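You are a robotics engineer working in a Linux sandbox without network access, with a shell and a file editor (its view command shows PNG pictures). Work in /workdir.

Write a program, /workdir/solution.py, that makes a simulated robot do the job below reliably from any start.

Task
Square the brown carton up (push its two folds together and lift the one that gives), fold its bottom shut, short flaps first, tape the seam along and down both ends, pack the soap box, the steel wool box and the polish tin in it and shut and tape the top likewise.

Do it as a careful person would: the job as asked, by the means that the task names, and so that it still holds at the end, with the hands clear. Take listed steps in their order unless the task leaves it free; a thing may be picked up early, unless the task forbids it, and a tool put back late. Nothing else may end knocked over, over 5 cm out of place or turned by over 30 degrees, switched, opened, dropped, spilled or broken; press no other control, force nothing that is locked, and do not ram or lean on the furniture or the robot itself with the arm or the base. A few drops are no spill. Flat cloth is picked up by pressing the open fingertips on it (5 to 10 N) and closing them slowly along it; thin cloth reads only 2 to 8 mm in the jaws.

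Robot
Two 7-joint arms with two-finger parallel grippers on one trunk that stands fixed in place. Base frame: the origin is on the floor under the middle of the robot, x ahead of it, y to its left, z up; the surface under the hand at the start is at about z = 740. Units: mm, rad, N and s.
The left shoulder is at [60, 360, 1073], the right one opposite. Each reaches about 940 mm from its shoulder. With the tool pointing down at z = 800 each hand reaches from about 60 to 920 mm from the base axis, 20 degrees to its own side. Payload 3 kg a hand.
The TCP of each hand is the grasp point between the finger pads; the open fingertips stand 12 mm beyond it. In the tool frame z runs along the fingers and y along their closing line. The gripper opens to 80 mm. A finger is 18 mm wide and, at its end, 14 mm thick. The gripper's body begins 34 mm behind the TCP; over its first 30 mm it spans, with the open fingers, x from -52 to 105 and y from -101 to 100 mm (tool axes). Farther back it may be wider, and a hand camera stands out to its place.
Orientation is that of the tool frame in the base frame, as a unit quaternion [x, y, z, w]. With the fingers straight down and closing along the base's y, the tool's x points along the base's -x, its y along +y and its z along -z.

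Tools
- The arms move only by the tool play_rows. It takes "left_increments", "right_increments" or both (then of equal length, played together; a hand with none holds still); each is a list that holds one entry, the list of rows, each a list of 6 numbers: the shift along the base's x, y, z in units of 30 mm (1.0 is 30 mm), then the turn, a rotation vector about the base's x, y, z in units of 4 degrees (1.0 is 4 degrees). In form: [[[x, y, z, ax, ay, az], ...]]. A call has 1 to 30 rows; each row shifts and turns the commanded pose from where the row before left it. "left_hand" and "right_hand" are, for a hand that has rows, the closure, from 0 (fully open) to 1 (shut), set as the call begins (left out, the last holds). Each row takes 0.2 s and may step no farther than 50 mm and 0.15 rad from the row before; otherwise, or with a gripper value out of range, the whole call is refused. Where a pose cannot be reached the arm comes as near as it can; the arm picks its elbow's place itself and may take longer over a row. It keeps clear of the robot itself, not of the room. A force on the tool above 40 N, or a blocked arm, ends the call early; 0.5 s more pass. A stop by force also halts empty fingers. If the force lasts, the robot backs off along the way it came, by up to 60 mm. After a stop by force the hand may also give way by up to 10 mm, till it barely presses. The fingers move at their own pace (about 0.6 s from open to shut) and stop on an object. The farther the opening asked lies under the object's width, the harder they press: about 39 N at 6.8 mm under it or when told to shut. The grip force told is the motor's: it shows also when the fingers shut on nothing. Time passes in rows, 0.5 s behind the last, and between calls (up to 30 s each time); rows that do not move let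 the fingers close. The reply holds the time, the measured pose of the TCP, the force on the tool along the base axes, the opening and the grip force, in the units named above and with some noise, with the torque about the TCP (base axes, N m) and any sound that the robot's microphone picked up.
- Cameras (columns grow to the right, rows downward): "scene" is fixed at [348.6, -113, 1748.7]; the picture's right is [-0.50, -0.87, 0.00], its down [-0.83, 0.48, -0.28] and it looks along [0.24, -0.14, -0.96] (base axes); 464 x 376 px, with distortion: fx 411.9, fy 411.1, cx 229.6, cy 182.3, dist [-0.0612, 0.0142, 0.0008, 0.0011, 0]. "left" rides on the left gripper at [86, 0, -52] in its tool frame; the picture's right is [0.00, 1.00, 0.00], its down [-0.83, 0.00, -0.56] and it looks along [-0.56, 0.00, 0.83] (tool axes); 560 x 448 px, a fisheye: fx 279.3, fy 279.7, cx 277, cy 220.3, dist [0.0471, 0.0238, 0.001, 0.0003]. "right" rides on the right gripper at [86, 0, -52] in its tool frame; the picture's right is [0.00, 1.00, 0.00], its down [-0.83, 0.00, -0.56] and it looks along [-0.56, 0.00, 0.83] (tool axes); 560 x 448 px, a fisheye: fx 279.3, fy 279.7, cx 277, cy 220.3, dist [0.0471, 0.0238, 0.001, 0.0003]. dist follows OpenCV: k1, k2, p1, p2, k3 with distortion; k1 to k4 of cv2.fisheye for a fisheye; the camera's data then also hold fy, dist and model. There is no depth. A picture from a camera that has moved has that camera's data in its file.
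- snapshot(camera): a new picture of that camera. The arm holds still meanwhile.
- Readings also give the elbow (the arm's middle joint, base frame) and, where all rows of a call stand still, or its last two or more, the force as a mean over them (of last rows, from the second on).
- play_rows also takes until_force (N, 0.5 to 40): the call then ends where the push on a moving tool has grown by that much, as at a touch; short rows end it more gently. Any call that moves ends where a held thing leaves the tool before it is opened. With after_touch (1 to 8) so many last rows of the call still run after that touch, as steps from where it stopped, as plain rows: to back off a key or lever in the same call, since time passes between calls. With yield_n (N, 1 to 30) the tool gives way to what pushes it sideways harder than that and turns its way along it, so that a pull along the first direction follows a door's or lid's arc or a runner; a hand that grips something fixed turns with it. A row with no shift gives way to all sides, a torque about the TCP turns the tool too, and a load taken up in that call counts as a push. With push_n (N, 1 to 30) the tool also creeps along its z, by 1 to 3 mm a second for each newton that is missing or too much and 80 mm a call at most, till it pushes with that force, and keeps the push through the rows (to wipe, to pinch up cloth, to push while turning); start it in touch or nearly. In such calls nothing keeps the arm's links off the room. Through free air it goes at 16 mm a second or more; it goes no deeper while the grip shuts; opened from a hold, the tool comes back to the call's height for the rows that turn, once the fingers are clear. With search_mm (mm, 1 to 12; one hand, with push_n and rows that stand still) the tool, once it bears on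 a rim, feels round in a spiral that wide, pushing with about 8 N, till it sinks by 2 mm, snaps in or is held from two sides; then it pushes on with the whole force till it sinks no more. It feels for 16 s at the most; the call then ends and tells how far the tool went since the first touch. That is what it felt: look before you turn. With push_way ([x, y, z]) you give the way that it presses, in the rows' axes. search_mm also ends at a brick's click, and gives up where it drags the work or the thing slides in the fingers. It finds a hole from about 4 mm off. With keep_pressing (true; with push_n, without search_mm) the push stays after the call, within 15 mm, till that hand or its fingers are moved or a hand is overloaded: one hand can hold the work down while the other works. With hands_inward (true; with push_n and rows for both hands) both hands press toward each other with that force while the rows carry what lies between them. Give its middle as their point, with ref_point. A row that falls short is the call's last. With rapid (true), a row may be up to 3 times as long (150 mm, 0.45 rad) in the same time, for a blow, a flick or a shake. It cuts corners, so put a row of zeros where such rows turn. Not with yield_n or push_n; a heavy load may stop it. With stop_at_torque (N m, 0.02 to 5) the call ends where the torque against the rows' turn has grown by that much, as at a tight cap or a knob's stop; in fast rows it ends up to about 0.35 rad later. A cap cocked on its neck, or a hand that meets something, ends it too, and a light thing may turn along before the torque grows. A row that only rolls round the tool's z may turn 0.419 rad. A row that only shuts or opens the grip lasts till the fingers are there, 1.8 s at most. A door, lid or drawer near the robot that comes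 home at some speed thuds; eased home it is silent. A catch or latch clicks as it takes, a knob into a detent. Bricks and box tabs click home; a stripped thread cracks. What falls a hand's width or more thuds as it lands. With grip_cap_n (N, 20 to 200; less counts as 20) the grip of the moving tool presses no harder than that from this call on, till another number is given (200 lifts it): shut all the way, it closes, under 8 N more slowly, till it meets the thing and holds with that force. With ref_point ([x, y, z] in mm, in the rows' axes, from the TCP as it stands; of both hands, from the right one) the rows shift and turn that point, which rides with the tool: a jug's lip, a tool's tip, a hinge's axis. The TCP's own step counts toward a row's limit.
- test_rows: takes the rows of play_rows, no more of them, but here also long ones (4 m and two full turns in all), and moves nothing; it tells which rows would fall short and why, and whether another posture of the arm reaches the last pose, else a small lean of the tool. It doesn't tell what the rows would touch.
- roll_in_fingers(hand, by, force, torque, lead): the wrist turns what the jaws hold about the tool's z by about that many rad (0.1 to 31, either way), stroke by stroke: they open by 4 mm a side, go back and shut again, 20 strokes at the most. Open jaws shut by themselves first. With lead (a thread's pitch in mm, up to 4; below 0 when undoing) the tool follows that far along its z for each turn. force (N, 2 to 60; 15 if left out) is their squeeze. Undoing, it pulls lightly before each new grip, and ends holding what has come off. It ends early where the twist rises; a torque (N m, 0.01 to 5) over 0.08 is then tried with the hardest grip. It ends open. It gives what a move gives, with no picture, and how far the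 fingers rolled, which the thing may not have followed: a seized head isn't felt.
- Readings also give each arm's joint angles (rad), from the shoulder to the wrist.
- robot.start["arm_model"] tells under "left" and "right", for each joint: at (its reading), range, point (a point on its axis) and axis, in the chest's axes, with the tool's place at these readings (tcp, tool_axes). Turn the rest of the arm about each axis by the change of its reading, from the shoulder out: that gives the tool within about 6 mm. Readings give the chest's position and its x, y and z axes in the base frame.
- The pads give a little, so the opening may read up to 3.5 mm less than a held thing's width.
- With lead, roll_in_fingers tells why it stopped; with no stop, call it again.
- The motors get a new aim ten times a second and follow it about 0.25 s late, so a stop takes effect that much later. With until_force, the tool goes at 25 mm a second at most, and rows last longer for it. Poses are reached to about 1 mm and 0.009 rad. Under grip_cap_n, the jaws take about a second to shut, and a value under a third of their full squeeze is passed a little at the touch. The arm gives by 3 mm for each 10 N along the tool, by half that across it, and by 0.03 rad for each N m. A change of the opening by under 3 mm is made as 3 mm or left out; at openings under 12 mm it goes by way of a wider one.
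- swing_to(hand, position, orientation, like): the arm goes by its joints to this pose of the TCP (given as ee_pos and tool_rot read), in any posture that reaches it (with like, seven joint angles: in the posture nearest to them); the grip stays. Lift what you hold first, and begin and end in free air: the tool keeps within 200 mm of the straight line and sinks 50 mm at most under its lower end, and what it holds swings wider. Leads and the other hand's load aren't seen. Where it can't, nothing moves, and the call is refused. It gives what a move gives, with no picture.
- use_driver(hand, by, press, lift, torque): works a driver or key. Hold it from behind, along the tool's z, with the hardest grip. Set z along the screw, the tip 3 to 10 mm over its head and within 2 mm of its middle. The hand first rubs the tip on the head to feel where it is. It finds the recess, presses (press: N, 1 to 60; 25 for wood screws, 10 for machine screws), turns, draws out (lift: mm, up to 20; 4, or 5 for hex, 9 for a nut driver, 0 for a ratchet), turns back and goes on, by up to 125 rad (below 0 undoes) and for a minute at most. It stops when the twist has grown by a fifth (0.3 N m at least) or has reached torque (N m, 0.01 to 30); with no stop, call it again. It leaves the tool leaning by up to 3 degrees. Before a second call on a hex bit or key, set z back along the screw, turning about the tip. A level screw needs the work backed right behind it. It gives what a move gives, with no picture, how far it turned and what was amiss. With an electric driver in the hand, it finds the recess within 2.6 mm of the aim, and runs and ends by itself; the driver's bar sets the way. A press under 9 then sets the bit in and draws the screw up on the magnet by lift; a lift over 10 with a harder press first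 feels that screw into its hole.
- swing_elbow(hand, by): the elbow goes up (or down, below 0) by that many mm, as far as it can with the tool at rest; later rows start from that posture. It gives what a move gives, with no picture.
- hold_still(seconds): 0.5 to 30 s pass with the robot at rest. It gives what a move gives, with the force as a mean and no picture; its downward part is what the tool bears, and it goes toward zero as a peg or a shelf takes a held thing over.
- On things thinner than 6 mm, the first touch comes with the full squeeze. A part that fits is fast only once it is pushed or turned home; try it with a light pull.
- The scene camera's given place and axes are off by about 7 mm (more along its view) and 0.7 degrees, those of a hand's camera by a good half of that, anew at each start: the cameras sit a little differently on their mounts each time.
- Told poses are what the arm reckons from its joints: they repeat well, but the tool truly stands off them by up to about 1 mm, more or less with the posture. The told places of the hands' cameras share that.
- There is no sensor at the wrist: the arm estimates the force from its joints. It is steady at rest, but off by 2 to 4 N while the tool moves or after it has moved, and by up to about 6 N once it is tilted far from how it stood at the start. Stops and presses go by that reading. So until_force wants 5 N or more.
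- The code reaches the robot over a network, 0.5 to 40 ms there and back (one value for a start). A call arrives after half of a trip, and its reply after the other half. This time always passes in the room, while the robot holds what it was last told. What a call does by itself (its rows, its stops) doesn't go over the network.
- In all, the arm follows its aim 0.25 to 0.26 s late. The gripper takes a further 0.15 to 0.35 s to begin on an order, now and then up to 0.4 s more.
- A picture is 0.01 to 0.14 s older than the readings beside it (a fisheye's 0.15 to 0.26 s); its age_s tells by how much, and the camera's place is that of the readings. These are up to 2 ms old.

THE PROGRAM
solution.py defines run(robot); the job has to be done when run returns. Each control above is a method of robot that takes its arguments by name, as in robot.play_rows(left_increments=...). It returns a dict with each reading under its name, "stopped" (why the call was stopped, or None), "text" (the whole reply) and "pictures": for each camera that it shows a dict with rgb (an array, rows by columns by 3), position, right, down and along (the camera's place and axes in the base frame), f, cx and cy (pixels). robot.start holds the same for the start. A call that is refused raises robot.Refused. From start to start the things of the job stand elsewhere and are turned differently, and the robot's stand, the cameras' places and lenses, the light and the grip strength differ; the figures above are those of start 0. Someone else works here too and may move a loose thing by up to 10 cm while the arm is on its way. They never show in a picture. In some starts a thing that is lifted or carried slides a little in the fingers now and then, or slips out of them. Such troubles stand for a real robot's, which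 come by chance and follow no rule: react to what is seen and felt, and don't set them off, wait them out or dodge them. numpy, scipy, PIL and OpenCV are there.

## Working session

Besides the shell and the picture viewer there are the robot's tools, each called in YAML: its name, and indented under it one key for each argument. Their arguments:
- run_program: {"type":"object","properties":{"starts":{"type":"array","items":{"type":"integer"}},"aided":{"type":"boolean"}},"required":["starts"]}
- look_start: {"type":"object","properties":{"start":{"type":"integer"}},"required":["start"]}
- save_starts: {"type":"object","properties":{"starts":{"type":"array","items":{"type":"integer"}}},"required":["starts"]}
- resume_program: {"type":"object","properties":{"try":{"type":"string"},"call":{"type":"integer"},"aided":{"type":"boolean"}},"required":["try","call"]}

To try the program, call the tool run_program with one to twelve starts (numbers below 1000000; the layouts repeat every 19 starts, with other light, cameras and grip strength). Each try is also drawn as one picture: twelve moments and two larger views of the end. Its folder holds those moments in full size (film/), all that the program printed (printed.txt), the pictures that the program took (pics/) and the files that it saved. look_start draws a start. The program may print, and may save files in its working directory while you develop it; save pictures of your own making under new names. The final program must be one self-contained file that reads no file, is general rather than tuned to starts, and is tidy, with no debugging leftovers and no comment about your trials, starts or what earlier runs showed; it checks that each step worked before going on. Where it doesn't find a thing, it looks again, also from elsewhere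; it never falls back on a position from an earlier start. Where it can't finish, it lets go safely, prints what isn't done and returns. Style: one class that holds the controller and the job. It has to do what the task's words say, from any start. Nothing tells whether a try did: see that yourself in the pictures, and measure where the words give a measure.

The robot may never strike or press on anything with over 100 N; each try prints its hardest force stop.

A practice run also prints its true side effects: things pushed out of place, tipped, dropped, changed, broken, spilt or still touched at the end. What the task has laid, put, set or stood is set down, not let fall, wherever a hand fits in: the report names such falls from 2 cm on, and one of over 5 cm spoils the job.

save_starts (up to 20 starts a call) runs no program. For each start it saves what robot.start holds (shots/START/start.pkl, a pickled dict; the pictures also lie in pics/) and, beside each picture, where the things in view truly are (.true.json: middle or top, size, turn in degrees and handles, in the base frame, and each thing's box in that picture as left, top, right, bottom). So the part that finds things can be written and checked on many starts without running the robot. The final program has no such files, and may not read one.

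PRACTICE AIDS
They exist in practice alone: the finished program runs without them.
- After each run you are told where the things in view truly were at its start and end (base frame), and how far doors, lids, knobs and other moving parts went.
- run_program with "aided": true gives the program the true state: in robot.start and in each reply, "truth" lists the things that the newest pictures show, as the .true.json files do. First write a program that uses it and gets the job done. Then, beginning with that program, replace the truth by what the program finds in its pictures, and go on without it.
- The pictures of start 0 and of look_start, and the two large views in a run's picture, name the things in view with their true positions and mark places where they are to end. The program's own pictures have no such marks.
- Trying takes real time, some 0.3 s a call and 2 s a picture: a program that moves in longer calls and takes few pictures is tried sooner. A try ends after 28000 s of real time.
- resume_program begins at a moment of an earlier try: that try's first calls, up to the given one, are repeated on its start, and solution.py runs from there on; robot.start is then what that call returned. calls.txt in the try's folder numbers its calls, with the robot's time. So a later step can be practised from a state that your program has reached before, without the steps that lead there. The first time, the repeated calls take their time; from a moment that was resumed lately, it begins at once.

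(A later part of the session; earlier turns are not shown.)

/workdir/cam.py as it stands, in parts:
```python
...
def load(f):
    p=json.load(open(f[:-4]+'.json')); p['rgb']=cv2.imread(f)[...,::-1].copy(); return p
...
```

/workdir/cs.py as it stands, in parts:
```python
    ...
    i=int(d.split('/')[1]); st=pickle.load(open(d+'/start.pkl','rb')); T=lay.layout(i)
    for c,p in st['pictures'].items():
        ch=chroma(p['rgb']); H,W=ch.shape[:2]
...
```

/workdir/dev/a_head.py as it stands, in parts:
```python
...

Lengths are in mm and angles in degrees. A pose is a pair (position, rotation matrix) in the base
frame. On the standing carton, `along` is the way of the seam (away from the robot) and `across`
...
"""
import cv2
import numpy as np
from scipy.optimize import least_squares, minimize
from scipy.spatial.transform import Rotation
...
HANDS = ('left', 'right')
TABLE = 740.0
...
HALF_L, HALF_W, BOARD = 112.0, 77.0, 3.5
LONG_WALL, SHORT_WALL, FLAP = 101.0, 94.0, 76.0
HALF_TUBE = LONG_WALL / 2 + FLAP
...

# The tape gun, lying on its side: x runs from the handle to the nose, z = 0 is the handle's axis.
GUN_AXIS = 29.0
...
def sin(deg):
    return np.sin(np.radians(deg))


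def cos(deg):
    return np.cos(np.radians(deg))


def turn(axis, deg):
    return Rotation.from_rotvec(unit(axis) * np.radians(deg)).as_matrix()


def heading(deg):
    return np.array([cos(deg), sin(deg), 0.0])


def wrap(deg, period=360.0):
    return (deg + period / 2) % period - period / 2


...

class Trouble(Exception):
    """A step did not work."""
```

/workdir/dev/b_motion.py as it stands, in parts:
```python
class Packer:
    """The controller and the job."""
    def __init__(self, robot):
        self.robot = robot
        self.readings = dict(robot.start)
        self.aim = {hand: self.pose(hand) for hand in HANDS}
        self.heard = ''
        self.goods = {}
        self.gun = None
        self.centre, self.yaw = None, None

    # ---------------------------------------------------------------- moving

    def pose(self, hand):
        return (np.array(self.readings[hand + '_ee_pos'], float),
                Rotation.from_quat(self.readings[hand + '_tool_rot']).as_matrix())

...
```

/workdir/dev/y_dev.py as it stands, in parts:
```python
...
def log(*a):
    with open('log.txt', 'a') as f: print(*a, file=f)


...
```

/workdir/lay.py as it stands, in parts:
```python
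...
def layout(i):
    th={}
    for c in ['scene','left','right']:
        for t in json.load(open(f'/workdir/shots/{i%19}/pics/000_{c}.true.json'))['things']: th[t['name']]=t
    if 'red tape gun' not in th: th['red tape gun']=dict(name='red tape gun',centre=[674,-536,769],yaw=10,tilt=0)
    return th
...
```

View /workdir/v/a.png

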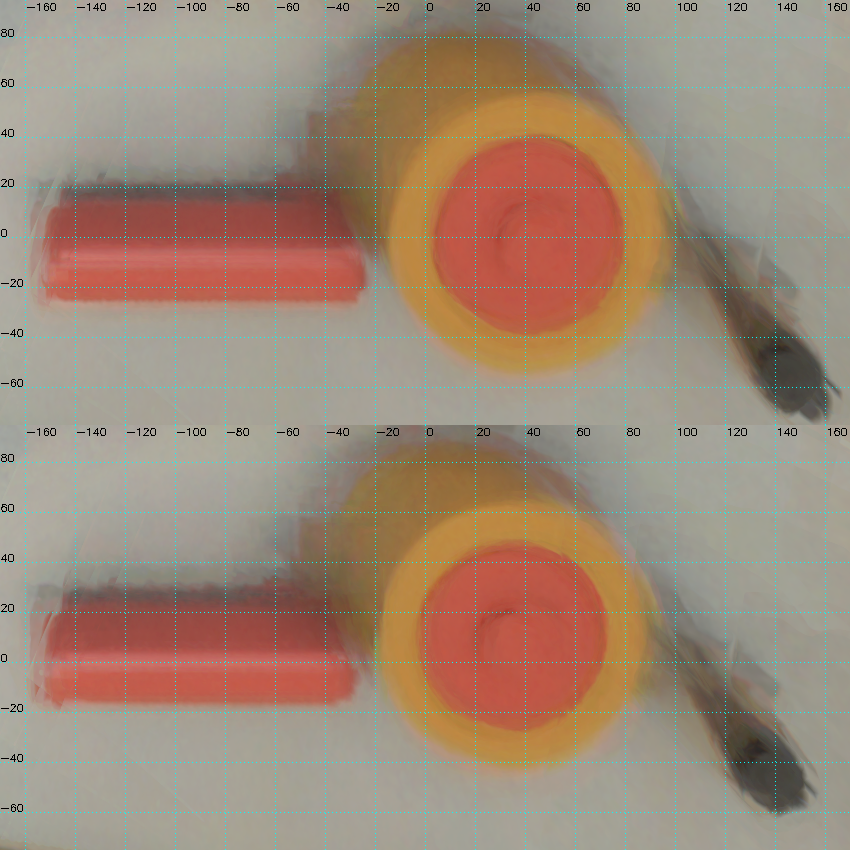

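```bash
cd /workdir && python3 - <<'E'
s=open('dev/a_head.py').read()
s=s.replace("from scipy.optimize import least_squares, minimize","from scipy.optimize import least_squares").replace("import cv2\n","import itertools\n\nimport cv2\n")
s=s.replace('''class Trouble(Exception):
    """A step did not work."""
''','''def ring(centre, radius):
    return np.array([centre + radius * heading(deg) for deg in range(0, 360, 10)])


def corners(centre, half):
    return np.array(centre) + np.array(list(itertools.product((-1, 1), repeat=3))) * half


def lattice(*ranges):
    return np.stack(np.meshgrid(*ranges, indexing='ij'), -1).astype(float)


# Colours as seen against the table: hue, its tolerance, least and greatest saturation.
BROWN, YELLOW, BLUE, RED = (-53, 14, 0.24, 0.55), (-82, 10, 0.6, 3), (132, 30, 0.3, 3), (-9, 17, 0.5, 3)

# What is found by its colour: the colour, and points that span the parts which have it.
LOOKS = {
    'flat carton': (BROWN, corners((75, 0, 6), (185, HALF_TUBE, 5))),
    'soap box': (YELLOW, corners((0, 0, 17), (45, 25, 17))),
    'steel wool box': (BLUE, corners((0, 0, 20), (50, 26, 20))),
    'polish tin': (RED, ring(32 * Z, 25)),
    'tape gun': (RED, np.vstack([ring(np.array([38, 7.5, 53]), 38), corners((-88, -17, GUN_AXIS), (65, 10, 13))])),
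}


class Trouble(Exception):
    """A step did not work."""
''')
open('dev/a_head.py','w').write(s)
s=open('dev/b_motion.py').read()
s=s.replace("        self.centre, self.yaw = None, None\n","""        self.centre, self.yaw = None, None
        self.skew, self.lying, self.lower, self.upper = 88.0, True, 0, [0, 0, 0, 0]
        self.mounts = {camera: np.zeros(6) for camera in (*HANDS, 'scene')}
""")
open('dev/b_motion.py','w').write(s)
E
cat > dev/c_see.py <<'E'
    # ---------------------------------------------------------------- seeing

    def look(self, *cameras):
        """Takes pictures, by default with both hands."""
        return [self.develop(camera, self.robot.snapshot(camera=camera)['pictures'][camera])
                for camera in cameras or HANDS]

    def develop(self, camera, picture):
        """Adds the tint (log red/green, log blue/green, log brightness, less the table's) and what hides the view."""
        logs = np.log(cv2.GaussianBlur(np.asarray(picture['rgb'], np.float32), (0, 0), 0.8) + 12)
        tint = np.dstack([logs[..., 0] - logs[..., 1], logs[..., 2] - logs[..., 1], logs.mean(2)])
        pixels = tint[:300:4, 40:-40:4].reshape(-1, 3)
        pixels = pixels[pixels[:, 2] > np.percentile(pixels[:, 2], 80) - 0.7]
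        table = np.array([0.02, -0.08, 0.0])
        for reach in (0.22, 0.14, 0.08, 0.06):
            alike = np.linalg.norm(pixels[:, :2] - table[:2], axis=1) < reach
            if alike.sum() > 50:
                table = np.median(pixels[alike], 0)
        hands = []
        for hand in HANDS:
            p, rot = self.pose(hand)
            finger = self.width(hand) / 2 + 16
            for centre, half in (((0, 0, -70), (33, 105, 38)), ((0, 0, -200), (52, 52, 92)),
                                 ((0, finger, -11), (13, 19, 26)), ((0, -finger, -11), (13, 19, 26))):
                hands.append((p + rot @ centre, rot, half))
        return {**picture, 'camera': camera, 'tint': (tint - table).astype(np.float32), 'hands': hands}

    def eye(self, picture, mounts=None):
        """The camera's pose, corrected for how it sits on its mount."""
        mount = (mounts or self.mounts)[picture['camera']]
        axes = np.column_stack([picture['right'], picture['down'], picture['along']])
        return picture['position'] + axes @ mount[:3], axes @ cv2.Rodrigues(np.radians(mount[3:]))[0]

    def project(self, picture, points, mounts=None):
        position, axes = self.eye(picture, mounts)
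        x, y, z = np.moveaxis((points - position) @ axes, -1, 0)
        k = picture['dist']
        if picture['model'] == 'fisheye':
            radius = np.hypot(x, y) + 1e-9
            angle = np.arctan2(radius, z)
            scale = angle * np.polyval([*k[3::-1], 1], np.minimum(angle, 1.3) ** 2) / radius
        else:
            z = np.maximum(z, 1)
            scale = np.polyval([k[1], k[0], 1], (x * x + y * y) / z ** 2) / z
        return np.stack([picture['f'] * scale * x + picture['cx'], picture['fy'] * scale * y + picture['cy']], -1)

    def visible(self, picture, points, boxes=()):
        """Tells which points lie in the picture with no box (centre, axes, half size) and no hand before them."""
        position = self.eye(picture)[0]
        size = np.array(picture['tint'].shape[1::-1])
        off = self.project(picture, points) - size / 2
        seen = (np.abs(off) < size / 2 - 4).all(-1) & (np.linalg.norm(off, axis=-1) < 0.56 * size[0])
        short = 1 - 0.5 / np.linalg.norm(points - position, axis=-1)
        for centre, axes, half in [*boxes, *picture['hands']]:
            start, way = (position - centre) @ axes, (points - position) @ axes + 1e-9
            cuts = np.array([(-np.array(half) - start) / way, (half - start) / way])
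            enters, leaves = cuts.min(0).max(-1), cuts.max(0).min(-1)
            seen &= (enters > leaves) | (enters > short) | (leaves < 0)
        return seen

    @staticmethod
    def sample(picture, pixels):
        return cv2.remap(picture['tint'], pixels.astype(np.float32), None, cv2.INTER_LINEAR, None, cv2.BORDER_REPLICATE)

    @staticmethod
    def coloured(tint, colour):
        hue, tolerance, least, most = colour
        strength = np.hypot(tint[..., 0], tint[..., 1])
        off = wrap(np.degrees(np.arctan2(tint[..., 1], tint[..., 0])) - hue)
        return (np.abs(off) < tolerance) & (strength > least) & (strength < most)

    def sightings(self, name, pictures, around=(600, 0), reach=(400, 800), floor=0.0):
        """Fits a thing's outline to each patch of its colour. Returns (misfit, place, yaw), the best first."""
        colour, shape = LOOKS[name]
        cell = max(reach) / 260
        top = TABLE + floor + shape[:, 2].max()
        plane = lattice(*[np.arange(mid - half, mid + half, cell) for mid, half in zip(around, reach)], [top])[:, :, 0]
        ways = ring(np.zeros(3), 1).T
        area = cv2.contourArea(cv2.convexHull(shape[:, :2].astype(np.float32)))
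        found = []
        for picture in pictures:
            position = self.eye(picture)[0]
            pixels = self.project(picture, plane)
            inside = ((pixels > 0) & (pixels < picture['tint'].shape[1::-1])).all(-1)
            mask = (self.coloured(self.sample(picture, pixels), colour) & inside).astype(np.uint8)
            for operation, size in ((cv2.MORPH_CLOSE, 36 if name == 'tape gun' else 9), (cv2.MORPH_OPEN, area ** 0.5 / 10)):
                kernel = cv2.getStructuringElement(cv2.MORPH_ELLIPSE, (int(size / cell) | 1,) * 2)
                mask = cv2.morphologyEx(mask, operation, kernel)
            for patch in cv2.findContours(mask, cv2.RETR_EXTERNAL, cv2.CHAIN_APPROX_SIMPLE)[0]:
                if not 0.4 < cv2.contourArea(cv2.convexHull(patch)) * cell ** 2 / area < 3.5:
                    continue
                outline = plane[patch[:, 0, 1], patch[:, 0, 0]]
                extent = (outline @ ways).max(0)

                def misfit(guess):
                    rays = shape @ turn(Z, guess[2]).T + [*guess[:2], TABLE] - position
                    return ((position + rays * (top - position[2]) / rays[:, 2:]) @ ways).max(0) - extent

                guesses = [np.array([*(-ways @ misfit([0, 0, yaw]) / 18)[:2], yaw]) for yaw in range(-180, 180, 15)]
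                fit = least_squares(misfit, min(guesses, key=lambda guess: np.abs(misfit(guess)).sum()), loss='soft_l1')
                found.append((np.abs(fit.fun).mean(), np.array([*fit.x[:2], TABLE]), fit.x[2]))
        return sorted(found, key=lambda sighting: sighting[0])

    def boards(self, x, y, yaw, skew, upper):
        """The carton's boards as boxes: wall, upper and lower flap of its far, near, left and right side."""
        frame, origin = turn(Z, yaw), np.array([x, y, TABLE])
        side = heading(90 - skew)
        half_length, half_width = HALF_L - 2, HALF_W - 2
        if self.lying:
            frame = frame @ turn(X, 90)
            origin = origin + frame @ (half_width * side + BOARD * Y)
        else:
            origin = origin + (LONG_WALL / 2 + BOARD / 2 if self.lower else HALF_TUBE) * Z
        boxes = []
        for k, angle in enumerate(upper):
            sign = (-1) ** k
            middle, out, half, height = ((half_length * X, heading(-skew), half_width, SHORT_WALL) if k < 2 else
                                         (half_width * side, Y, half_length, LONG_WALL))
            middle, out = sign * (middle + out * BOARD / 2), sign * out
            hinge = np.array([-out[1], out[0], 0])
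            boxes.append((middle, [hinge, out, Z], (half, BOARD / 2, height / 2)))
            for up, bend in ((Z, angle), (-Z, self.lower)):
                way, normal = up * cos(bend) - out * sin(bend), up * sin(bend) + out * cos(bend)
                boxes.append((middle + up * height / 2 + way * FLAP / 2, [hinge, normal, way], (half - 3, BOARD / 2, FLAP / 2)))
        return [(origin + frame @ centre, frame @ np.transpose(axes), half) for centre, axes, half in boxes]

    def edges(self, pictures, model, guess, reach, only=range(12)):
        """Follows the boards' visible edges; model(guess) gives the boards and the cameras' mounts.

        Returns for points on the edges how strong an edge the pictures show from -reach to reach pixels
        across them, and by how many pixels each point moves that way with each number in the guess.
        """
        boxes = model(guess)[0]
        board, local = [], []
        for k, axis, a, b in itertools.product(only, (0, 2), (-1, 1), (-1, 1)):
            half = np.array(boxes[k][2])
            for place in np.linspace(-1, 1, int(half[axis] / 5))[1:-1]:
                point = np.insert([float(a), b], axis, place) * half
                board.append(k)
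                local.append([point, point + np.eye(3)[axis]])

        def points(numbers):
            moved, mounts = model(numbers)
            centres, axes = (np.array([box[i] for box in moved])[board] for i in (0, 1))
            return centres[:, None] + np.einsum('nij,nkj->nki', axes, local), mounts

        (here, mounts), *nudged = [points(guess + nudge) for nudge in [0, *(0.1 * np.eye(len(guess)))]]
        strengths, slopes = [], []
        for picture in pictures:
            seen = self.visible(picture, here[:, 0], boxes)
            if not seen.any():
                continue
            pixels = self.project(picture, here[seen], mounts)
            normal = (pixels[:, 1] - pixels[:, 0])[:, ::-1] * [1, -1]
            normal /= np.linalg.norm(normal, axis=1, keepdims=True)
            tint = self.sample(picture, pixels[:, :1] + np.arange(-reach - 0.5, reach + 1)[:, None] * normal[:, None])
            contrast = np.linalg.norm(np.diff(tint, axis=1) * [1.5, 1.5, 1], axis=2) ** 2
            strengths.append(contrast / (contrast + 0.05 ** 2))
            slopes.append(np.transpose([((self.project(picture, there[seen, 0], other) - pixels[:, 0]) * normal).sum(1) / 0.1
                                        for there, other in nudged]))
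        if not strengths:
            return np.zeros((1, 2 * reach + 1)), np.zeros((1, len(guess)))
        return np.vstack(strengths), np.vstack(slopes)

    def fit(self, pictures, model, guess, spread, search):
        """Moves the guess till the model's edges lie on the pictures'. Returns it and how well they then match.

        The first three numbers are searched by `search` (mm, mm, degrees); `spread` is how unsure each number is.
        """
        guess = np.array(guess, float)
        if search:
            strength, slope = self.edges(pictures, model, guess, 50)
            strength = cv2.GaussianBlur(strength, (0, 1), 2) - cv2.GaussianBlur(strength, (0, 1), 10)
            trials = lattice(*[np.linspace(-half, half, n) for half, n in zip(search, (17, 17, 9))]).reshape(-1, 3)
            columns = np.clip(np.rint(trials @ slope[:, :3].T).astype(int) + 50, 0, 100)
            guess[:3] += trials[strength[np.arange(len(slope)), columns].sum(1).argmax()]
        across = np.arange(-12, 13)
        for widths in ((4, 3), (2, 1.5)):
            strength, slope = self.edges(pictures, model, guess, 12)
            change = np.zeros(len(guess))
            for width in np.repeat(widths, 25):
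                weight = strength * np.exp(-0.5 * ((across - (slope @ change)[:, None]) / width) ** 2)
                change = np.linalg.solve((slope.T * weight.sum(1)) @ slope + np.diag(10 / np.square(spread)),
                                         slope.T @ (weight @ across))
            guess += change
        return guess, (weight.sum(1) / (2.5 * width) - strength.mean(1)).sum() / (len(weight) + 40)

E
echo "a_head b_motion c_see d_job" > parts
cat > pt.py <<'E'
"""offline perception tests"""
import pickle,glob,numpy as np,cv2,sys,time,lay
np.set_printoptions(precision=1,suppress=True,linewidth=200)
exec(''.join(open(f'dev/{f}.py').read() for f in open('parts').read().split()))
class R: pass
def packer(o):
    r=R(); r.start=o; return Packer(r)
NAMES={'flat carton':'brown carton','tape gun':'red tape gun'}
def snaps(run):
    """yields call, tag, picture, truth(accumulated), packer"""
    rec=pickle.load(open('runs/%s/rec.pkl'%run,'rb')); T={}; p=None
    for n,tag,name,k,o in rec:
        T.update({t['name']:t for t in o.get('truth') or []})
        if 'left_ee_pos' in o:
            if p is None: p=packer(o)
            p.readings.update(o)
        if name=='snapshot' and p:
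            c=k['camera']; yield n,tag,p.develop(c,pickle.load(open('runs/%s/snap_%03d_%s.pkl'%(run,n,c),'rb'))['pictures'][c]),dict(T),p
def draw(p,pic,boxes,sc=1.2):
    im=cv2.resize(np.ascontiguousarray(pic['rgb'][...,::-1]),None,fx=sc,fy=sc,interpolation=cv2.INTER_CUBIC); P=[]
    for c,A,h in boxes:
        for ax,a,b in itertools.product((0,2),(-1,1),(-1,1)):
            P+=[c+A@(np.insert([float(a),b],ax,t)*h) for t in np.linspace(-1,1,int(h[ax]/3))]
    P=np.array(P)
    for u in (p.project(pic,P[p.visible(pic,P,boxes)])+0.5)*sc-0.5: cv2.circle(im,tuple(np.rint(u).astype(int).tolist()),0,(255,255,0),-1)
    return im[::-1,::-1]
E
cat > t1.py <<'E'
from pt import *
for i in range(19):
    st=pickle.load(open('shots/%d/start.pkl'%i,'rb')); p=packer(st); pics=[p.develop(c,q) for c,q in st['pictures'].items()]; T=lay.layout(i); o='%2d'%i; t0=time.time()
    for n in LOOKS:
        f=p.sightings(n,pics); t=T[NAMES.get(n,n)]
        if not f: o+=' | none'; continue
        m,c,y=f[0]
        if n=='flat carton' and abs(wrap(y-t['yaw']))>90: c=c+150*heading(y)
        o+=' | %.1f %3.0f %2.0f'%(m,np.linalg.norm(c[:2]-t['centre'][:2]),0 if 'tin' in n else abs(wrap(y-t['yaw'],360 if 'gun' in n else 180)))
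    print(o,'%.1fs'%(time.time()-t0))
E
python3 t1.py
```

```text
 0 | 7.6   5  1 | 4.7   2  1 | 3.5   7  2 | 2.3  23  0 | 32.6  80 151 0.4s
 1 | 11.8   7  1 | 4.4   8  3 | 3.5   8  1 | 1.5   7  0 | 31.9  85 151 0.3s
 2 | 10.3   9  4 | 3.4   8  2 | 3.4   6  0 | 0.8   5  0 | 26.9  91 145 0.3s
 3 | 12.3   5  0 | 4.5   4  0 | 4.8  12  2 | 0.7   3  0 | 4.6   5  3 0.3s
 4 | 21.1  12  3 | 2.7   7  3 | 3.9   9  1 | 0.8   4  0 | 5.9   5  3 0.3s
 5 | 6.5   5  1 | 4.2   4  4 | 2.8   7  0 | 0.4   9  0 | 30.0  94 151 0.3s
 6 | 9.3  18  2 | 4.3   7  3 | 2.8   3  1 | 0.6   6  0 | 3.6   7  3 0.4s
 7 | 8.6  20  2 | 5.0  22  3 | 3.8   1  1 | 1.4   3  0 | none 0.3s
 8 | 10.7   9  1 | 3.1   9  0 | 2.0   4  0 | 0.6   7  0 | 29.5  92 150 0.3s
 9 | 8.8   8  1 | 4.4   4  1 | 3.3   4  4 | 2.7   7  0 | 32.0  90 151 0.3s
10 | 12.0  19  4 | 5.2   8  1 | 3.0   9  1 | 1.6  10  0 | 29.5  97 147 0.3s
11 | 10.2  10  0 | 4.9  12  2 | 3.8   5  1 | 1.1   3  0 | 30.4  95 152 0.3s
12 | 11.1   8  3 | 5.5  26  4 | 3.2   4  1 | 0.6   3  0 | 31.3  90 146 0.3s
13 | 17.0  16  3 | 3.2   9  1 | 1.6   5  0 | 0.7   2  0 | 32.2  85 151 0.3s
14 | 7.7  15  0 | 4.6  20  1 | 2.8   4  1 | 0.5   3  0 | 3.2   4  2 0.3s
15 | 8.3   8  1 | 3.6  10  4 | 2.7   2  2 | 1.4   7  0 | 32.5  87 151 0.4s
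16 | 11.6   8  2 | 4.5   5  1 | 2.4   3  2 | 0.3   5  0 | none 0.3s
17 | 13.2  12  3 | 3.1   7  0 | 4.2  22  0 | 0.6   6  0 | 32.6  85 145 0.3s
18 | 12.0   8  2 | 5.8  15  2 | 3.3   5  2 | 2.5  12  0 | 30.5  86 145 0.3s
```

```bash
cd /workdir && ls && cat parts && wc -l dev/*.py && cat dev/a_head.py
```

```text
__pycache__
cam.py
cs.py
dev
ev.py
g.py
ikcmp.py
kin.py
lay.py
legs.py
lg
m1.py
mk.sh
mock.py
parts
pics
pq.py
pt.py
pw.py
rol.py
rs
runs
sc2.py
scan.py
shots
solution.py
start0
sv.py
t1.py
tab.py
v
a_head b_motion c_see d_job
  109 dev/a_head.py
   78 dev/b_motion.py
  187 dev/c_see.py
  317 dev/d_job.py
    7 dev/e1.py
   21 dev/e2.py
   86 dev/lib0.py
  130 dev/y_dev.py
   12 dev/z_run.py
  947 total
"""Sets up a flat carton, tapes its bottom, packs three goods in it and tapes its top.

Lengths are in mm and angles in degrees. A pose is a pair (position, rotation matrix) in the base
frame. On the standing carton, `along` is the way of the seam (away from the robot) and `across`
points to its left.
"""
import itertools

import cv2
import numpy as np
from scipy.optimize import least_squares
from scipy.spatial.transform import Rotation

X, Y, Z = np.eye(3)
HANDS = ('left', 'right')
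TABLE = 740.0

# The carton: half length and half width to the middle of the board, heights of its walls, flaps.
HALF_L, HALF_W, BOARD = 112.0, 77.0, 3.5
LONG_WALL, SHORT_WALL, FLAP = 101.0, 94.0, 76.0
HALF_TUBE = LONG_WALL / 2 + FLAP
LEFT_FOLD, RIGHT_FOLD = -110.0, 260.0    # lying flat, from the middle of the wall on the table

# The tape gun, lying on its side: x runs from the handle to the nose, z = 0 is the handle's axis.
GUN_AXIS = 29.0
GUN_GRIP = np.array([-38.0, -17.0, 0.0])
GUN_ROLL = np.array([38.0, 7.5, 0.0])
GUN_ROLLER = np.array([141.5, -50.5, -1.0])
ROLLER = 12.0

GOODS = {'soap box': (90.0, 50.0, 34.0), 'steel wool box': (100.0, 52.0, 40.0), 'polish tin': (56.0, 56.0, 32.0)}

ELBOW_UP = [0.55, -0.3, 0.0, 2.45, 0.0, 0.97, -0.2]
TIP = 12.0    # the fingertips stand this far beyond the TCP


def unit(v):
    v = np.asarray(v, float)
    return v / np.linalg.norm(v)


def sin(deg):
    return np.sin(np.radians(deg))


def cos(deg):
    return np.cos(np.radians(deg))


def turn(axis, deg):
    return Rotation.from_rotvec(unit(axis) * np.radians(deg)).as_matrix()


def heading(deg):
    return np.array([cos(deg), sin(deg), 0.0])


def wrap(deg, period=360.0):
    return (deg + period / 2) % period - period / 2


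def tool(z, x):
    """The tool's rotation with the fingers along z and the camera on the side of x."""
    z = unit(z)
    x = unit(x - z * np.dot(x, z))
    return np.column_stack([x, np.cross(z, x), z])


def placed(point, rot, on_tool=(0, 0, TIP)):
    """The pose that brings a point of the tool, by default the fingertips' middle, to `point`."""
    return point - rot @ np.asarray(on_tool, float), rot


def shifted(pose, by):
    return pose[0] + by, pose[1]


DOWN = tool(-Z, -X)


def ring(centre, radius):
    return np.array([centre + radius * heading(deg) for deg in range(0, 360, 10)])


def corners(centre, half):
    return np.array(centre) + np.array(list(itertools.product((-1, 1), repeat=3))) * half


def lattice(*ranges):
    return np.stack(np.meshgrid(*ranges, indexing='ij'), -1).astype(float)


# Colours as seen against the table: hue, its tolerance, least and greatest saturation.
BROWN, YELLOW, BLUE, RED = (-53, 14, 0.24, 0.55), (-82, 10, 0.6, 3), (132, 30, 0.3, 3), (-9, 17, 0.5, 3)

# What is found by its colour: the colour, and points that span the parts which have it.
LOOKS = {
    'flat carton': (BROWN, corners((75, 0, 6), (185, HALF_TUBE, 5))),
    'soap box': (YELLOW, corners((0, 0, 17), (45, 25, 17))),
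    'steel wool box': (BLUE, corners((0, 0, 20), (50, 26, 20))),
    'polish tin': (RED, ring(32 * Z, 25)),
    'tape gun': (RED, np.vstack([ring(np.array([38, 7.5, 53]), 38), corners((-88, -17, GUN_AXIS), (65, 10, 13))])),
}


class Trouble(Exception):
    """A step did not work."""
```

```bash
cd /workdir && cat dev/b_motion.py && cat dev/c_see.py
```

```text
class Packer:
    """The controller and the job."""

    def __init__(self, robot):
        self.robot = robot
        self.readings = dict(robot.start)
        self.aim = {hand: self.pose(hand) for hand in HANDS}
        self.heard = ''
        self.goods = {}
        self.gun = None
        self.centre, self.yaw = None, None
        self.skew, self.lying, self.lower, self.upper = 88.0, True, 0, [0, 0, 0, 0]
        self.mounts = {camera: np.zeros(6) for camera in (*HANDS, 'scene')}

    # ---------------------------------------------------------------- moving

    def pose(self, hand):
        return (np.array(self.readings[hand + '_ee_pos'], float),
                Rotation.from_quat(self.readings[hand + '_tool_rot']).as_matrix())

    def width(self, hand):
        return self.readings[hand + '_width']

    def play(self, paths, grip=None, rest=1):
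        """Plays one pose a row. A hand without a path gets rows too, so that it keeps its push."""
        count = max([len(path) for path in paths.values()], default=0) + rest
        self.heard = ''
        for first in range(0, count, 30):
            call = {}
            for hand in HANDS:
                path = paths.get(hand) or [self.aim[hand]]
                rows = []
                for i in range(first, min(first + 30, count)):
                    (p0, r0), (p1, r1) = self.aim[hand], path[min(i, len(path) - 1)]
                    twist = Rotation.from_matrix(r1 @ r0.T).as_rotvec(degrees=True)
                    rows.append(np.r_[(p1 - p0) / 30, twist / 4].tolist())
                    self.aim[hand] = p1, r1
                call[hand + '_increments'] = [rows]
                if hand in (grip or {}):
                    call[hand + '_hand'] = float(np.clip(1 - grip[hand] / 80, 0, 1))
            reply = self.robot.play_rows(**call)
            self.readings.update(reply)
            self.heard += ' '.join(line for line in reply['text'].split('\n') if line.startswith('heard'))
            if reply['stopped'] or 'out of reach' in reply['text']:
                self.aim = {hand: self.pose(hand) for hand in HANDS}
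                raise Trouble(str(reply['stopped'] or 'a pose was out of reach'))

    def move(self, *stations, step=45, twist=8.0, grip=None, rest=1):
        """Goes through stations ({hand: pose}) at `step` mm and `twist` degrees a row at most."""
        paths = {hand: [] for hand in HANDS}
        now = dict(self.aim)
        for station in stations:
            legs = {hand: (p - now[hand][0], Rotation.from_matrix(r @ now[hand][1].T).as_rotvec())
                    for hand, (p, r) in {**now, **station}.items()}
            rows = int(max(max(np.linalg.norm(d) / step, np.degrees(np.linalg.norm(w)) / twist)
                           for d, w in legs.values())) + 1
            for hand, (d, w) in legs.items():
                paths[hand] += [(now[hand][0] + d * t, Rotation.from_rotvec(w * t).as_matrix() @ now[hand][1])
                                for t in np.arange(1, rows + 1) / rows]
            now.update(station)
        self.play(paths, grip, rest)

    def by(self, **shifts):
        """The station that lies at these shifts from the hands' present aims."""
        return {hand: shifted(self.aim[hand], shift) for hand, shift in shifts.items()}

    def grip(self, **widths):
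        self.play({}, widths, rest=5)

    def wait(self, seconds):
        self.play({}, rest=int(seconds * 5))

    def settle(self, hand):
        """Brings the arm back to its elbow-up posture, from which it drifts while it works."""
        position, rot = self.aim[hand]
        self.readings.update(self.robot.swing_to(hand=hand, position=position.tolist(), like=ELBOW_UP,
                                                 orientation=Rotation.from_matrix(rot).as_quat().tolist()))

    # ---------------------------------------------------------------- seeing

    def look(self, *cameras):
        """Takes pictures, by default with both hands."""
        return [self.develop(camera, self.robot.snapshot(camera=camera)['pictures'][camera])
                for camera in cameras or HANDS]

    def develop(self, camera, picture):
        """Adds the tint (log red/green, log blue/green, log brightness, less the table's) and what hides the view."""
        logs = np.log(cv2.GaussianBlur(np.asarray(picture['rgb'], np.float32), (0, 0), 0.8) + 12)
        tint = np.dstack([logs[..., 0] - logs[..., 1], logs[..., 2] - logs[..., 1], logs.mean(2)])
        pixels = tint[:300:4, 40:-40:4].reshape(-1, 3)
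        pixels = pixels[pixels[:, 2] > np.percentile(pixels[:, 2], 80) - 0.7]
        table = np.array([0.02, -0.08, 0.0])
        for reach in (0.22, 0.14, 0.08, 0.06):
            alike = np.linalg.norm(pixels[:, :2] - table[:2], axis=1) < reach
            if alike.sum() > 50:
                table = np.median(pixels[alike], 0)
        hands = []
        for hand in HANDS:
            p, rot = self.pose(hand)
            finger = self.width(hand) / 2 + 16
            for centre, half in (((0, 0, -70), (33, 105, 38)), ((0, 0, -200), (52, 52, 92)),
                                 ((0, finger, -11), (13, 19, 26)), ((0, -finger, -11), (13, 19, 26))):
                hands.append((p + rot @ centre, rot, half))
        return {**picture, 'camera': camera, 'tint': (tint - table).astype(np.float32), 'hands': hands}

    def eye(self, picture, mounts=None):
        """The camera's pose, corrected for how it sits on its mount."""
        mount = (mounts or self.mounts)[picture['camera']]
        axes = np.column_stack([picture['right'], picture['down'], picture['along']])
        return picture['position'] + axes @ mount[:3], axes @ cv2.Rodrigues(np.radians(mount[3:]))[0]

    def project(self, picture, points, mounts=None):
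        position, axes = self.eye(picture, mounts)
        x, y, z = np.moveaxis((points - position) @ axes, -1, 0)
        k = picture['dist']
        if picture['model'] == 'fisheye':
            radius = np.hypot(x, y) + 1e-9
            angle = np.arctan2(radius, z)
            scale = angle * np.polyval([*k[3::-1], 1], np.minimum(angle, 1.3) ** 2) / radius
        else:
            z = np.maximum(z, 1)
            scale = np.polyval([k[1], k[0], 1], (x * x + y * y) / z ** 2) / z
        return np.stack([picture['f'] * scale * x + picture['cx'], picture['fy'] * scale * y + picture['cy']], -1)

    def visible(self, picture, points, boxes=()):
        """Tells which points lie in the picture with no box (centre, axes, half size) and no hand before them."""
        position = self.eye(picture)[0]
        size = np.array(picture['tint'].shape[1::-1])
        off = self.project(picture, points) - size / 2
        seen = (np.abs(off) < size / 2 - 4).all(-1) & (np.linalg.norm(off, axis=-1) < 0.56 * size[0])
        short = 1 - 0.5 / np.linalg.norm(points - position, axis=-1)
        for centre, axes, half in [*boxes, *picture['hands']]:
            start, way = (position - centre) @ axes, (points - position) @ axes + 1e-9
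            cuts = np.array([(-np.array(half) - start) / way, (half - start) / way])
            enters, leaves = cuts.min(0).max(-1), cuts.max(0).min(-1)
            seen &= (enters > leaves) | (enters > short) | (leaves < 0)
        return seen

    @staticmethod
    def sample(picture, pixels):
        return cv2.remap(picture['tint'], pixels.astype(np.float32), None, cv2.INTER_LINEAR, None, cv2.BORDER_REPLICATE)

    @staticmethod
    def coloured(tint, colour):
        hue, tolerance, least, most = colour
        strength = np.hypot(tint[..., 0], tint[..., 1])
        off = wrap(np.degrees(np.arctan2(tint[..., 1], tint[..., 0])) - hue)
        return (np.abs(off) < tolerance) & (strength > least) & (strength < most)

    def sightings(self, name, pictures, around=(600, 0), reach=(400, 800), floor=0.0):
        """Fits a thing's outline to each patch of its colour. Returns (misfit, place, yaw), the best first."""
        colour, shape = LOOKS[name]
        cell = max(reach) / 260
        top = TABLE + floor + shape[:, 2].max()
        plane = lattice(*[np.arange(mid - half, mid + half, cell) for mid, half in zip(around, reach)], [top])[:, :, 0]
        ways = ring(np.zeros(3), 1).T
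        area = cv2.contourArea(cv2.convexHull(shape[:, :2].astype(np.float32)))
        found = []
        for picture in pictures:
            position = self.eye(picture)[0]
            pixels = self.project(picture, plane)
            inside = ((pixels > 0) & (pixels < picture['tint'].shape[1::-1])).all(-1)
            mask = (self.coloured(self.sample(picture, pixels), colour) & inside).astype(np.uint8)
            for operation, size in ((cv2.MORPH_CLOSE, 36 if name == 'tape gun' else 9), (cv2.MORPH_OPEN, area ** 0.5 / 10)):
                kernel = cv2.getStructuringElement(cv2.MORPH_ELLIPSE, (int(size / cell) | 1,) * 2)
                mask = cv2.morphologyEx(mask, operation, kernel)
            for patch in cv2.findContours(mask, cv2.RETR_EXTERNAL, cv2.CHAIN_APPROX_SIMPLE)[0]:
                if not 0.4 < cv2.contourArea(cv2.convexHull(patch)) * cell ** 2 / area < 3.5:
                    continue
                outline = plane[patch[:, 0, 1], patch[:, 0, 0]]
                extent = (outline @ ways).max(0)

                def misfit(guess):
                    rays = shape @ turn(Z, guess[2]).T + [*guess[:2], TABLE] - position
                    return ((position + rays * (top - position[2]) / rays[:, 2:]) @ ways).max(0) - extent

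                guesses = [np.array([*(-ways @ misfit([0, 0, yaw]) / 18)[:2], yaw]) for yaw in range(-180, 180, 15)]
                fit = least_squares(misfit, min(guesses, key=lambda guess: np.abs(misfit(guess)).sum()), loss='soft_l1')
                found.append((np.abs(fit.fun).mean(), np.array([*fit.x[:2], TABLE]), fit.x[2]))
        return sorted(found, key=lambda sighting: sighting[0])

    def boards(self, x, y, yaw, skew, upper):
        """The carton's boards as boxes: wall, upper and lower flap of its far, near, left and right side."""
        frame, origin = turn(Z, yaw), np.array([x, y, TABLE])
        side = heading(90 - skew)
        half_length, half_width = HALF_L - 2, HALF_W - 2
        if self.lying:
            frame = frame @ turn(X, 90)
            origin = origin + frame @ (half_width * side + BOARD * Y)
        else:
            origin = origin + (LONG_WALL / 2 + BOARD / 2 if self.lower else HALF_TUBE) * Z
        boxes = []
        for k, angle in enumerate(upper):
            sign = (-1) ** k
            middle, out, half, height = ((half_length * X, heading(-skew), half_width, SHORT_WALL) if k < 2 else
                                         (half_width * side, Y, half_length, LONG_WALL))
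            middle, out = sign * (middle + out * BOARD / 2), sign * out
            hinge = np.array([-out[1], out[0], 0])
            boxes.append((middle, [hinge, out, Z], (half, BOARD / 2, height / 2)))
            for up, bend in ((Z, angle), (-Z, self.lower)):
                way, normal = up * cos(bend) - out * sin(bend), up * sin(bend) + out * cos(bend)
                boxes.append((middle + up * height / 2 + way * FLAP / 2, [hinge, normal, way], (half - 3, BOARD / 2, FLAP / 2)))
        return [(origin + frame @ centre, frame @ np.transpose(axes), half) for centre, axes, half in boxes]

    def edges(self, pictures, model, guess, reach, only=range(12)):
        """Follows the boards' visible edges; model(guess) gives the boards and the cameras' mounts.

        Returns for points on the edges how strong an edge the pictures show from -reach to reach pixels
        across them, and by how many pixels each point moves that way with each number in the guess.
        """
        boxes = model(guess)[0]
        board, local = [], []
        for k, axis, a, b in itertools.product(only, (0, 2), (-1, 1), (-1, 1)):
            half = np.array(boxes[k][2])
            for place in np.linspace(-1, 1, int(half[axis] / 5))[1:-1]:
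                point = np.insert([float(a), b], axis, place) * half
                board.append(k)
                local.append([point, point + np.eye(3)[axis]])

        def points(numbers):
            moved, mounts = model(numbers)
            centres, axes = (np.array([box[i] for box in moved])[board] for i in (0, 1))
            return centres[:, None] + np.einsum('nij,nkj->nki', axes, local), mounts

        (here, mounts), *nudged = [points(guess + nudge) for nudge in [0, *(0.1 * np.eye(len(guess)))]]
        strengths, slopes = [], []
        for picture in pictures:
            seen = self.visible(picture, here[:, 0], boxes)
            if not seen.any():
                continue
            pixels = self.project(picture, here[seen], mounts)
            normal = (pixels[:, 1] - pixels[:, 0])[:, ::-1] * [1, -1]
            normal /= np.linalg.norm(normal, axis=1, keepdims=True)
            tint = self.sample(picture, pixels[:, :1] + np.arange(-reach - 0.5, reach + 1)[:, None] * normal[:, None])
            contrast = np.linalg.norm(np.diff(tint, axis=1) * [1.5, 1.5, 1], axis=2) ** 2
            strengths.append(contrast / (contrast + 0.05 ** 2))
            slopes.append(np.transpose([((self.project(picture, there[seen, 0], other) - pixels[:, 0]) * normal).sum(1) / 0.1
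                                        for there, other in nudged]))
        if not strengths:
            return np.zeros((1, 2 * reach + 1)), np.zeros((1, len(guess)))
        return np.vstack(strengths), np.vstack(slopes)

    def fit(self, pictures, model, guess, spread, search):
        """Moves the guess till the model's edges lie on the pictures'. Returns it and how well they then match.

        The first three numbers are searched by `search` (mm, mm, degrees); `spread` is how unsure each number is.
        """
        guess = np.array(guess, float)
        if search:
            strength, slope = self.edges(pictures, model, guess, 50)
            strength = cv2.GaussianBlur(strength, (0, 1), 2) - cv2.GaussianBlur(strength, (0, 1), 10)
            trials = lattice(*[np.linspace(-half, half, n) for half, n in zip(search, (17, 17, 9))]).reshape(-1, 3)
            columns = np.clip(np.rint(trials @ slope[:, :3].T).astype(int) + 50, 0, 100)
            guess[:3] += trials[strength[np.arange(len(slope)), columns].sum(1).argmax()]
        across = np.arange(-12, 13)
        for widths in ((4, 3), (2, 1.5)):
            strength, slope = self.edges(pictures, model, guess, 12)
            change = np.zeros(len(guess))
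            for width in np.repeat(widths, 25):
                weight = strength * np.exp(-0.5 * ((across - (slope @ change)[:, None]) / width) ** 2)
                change = np.linalg.solve((slope.T * weight.sum(1)) @ slope + np.diag(10 / np.square(spread)),
                                         slope.T @ (weight @ across))
            guess += change
        return guess, (weight.sum(1) / (2.5 * width) - strength.mean(1)).sum() / (len(weight) + 40)
```

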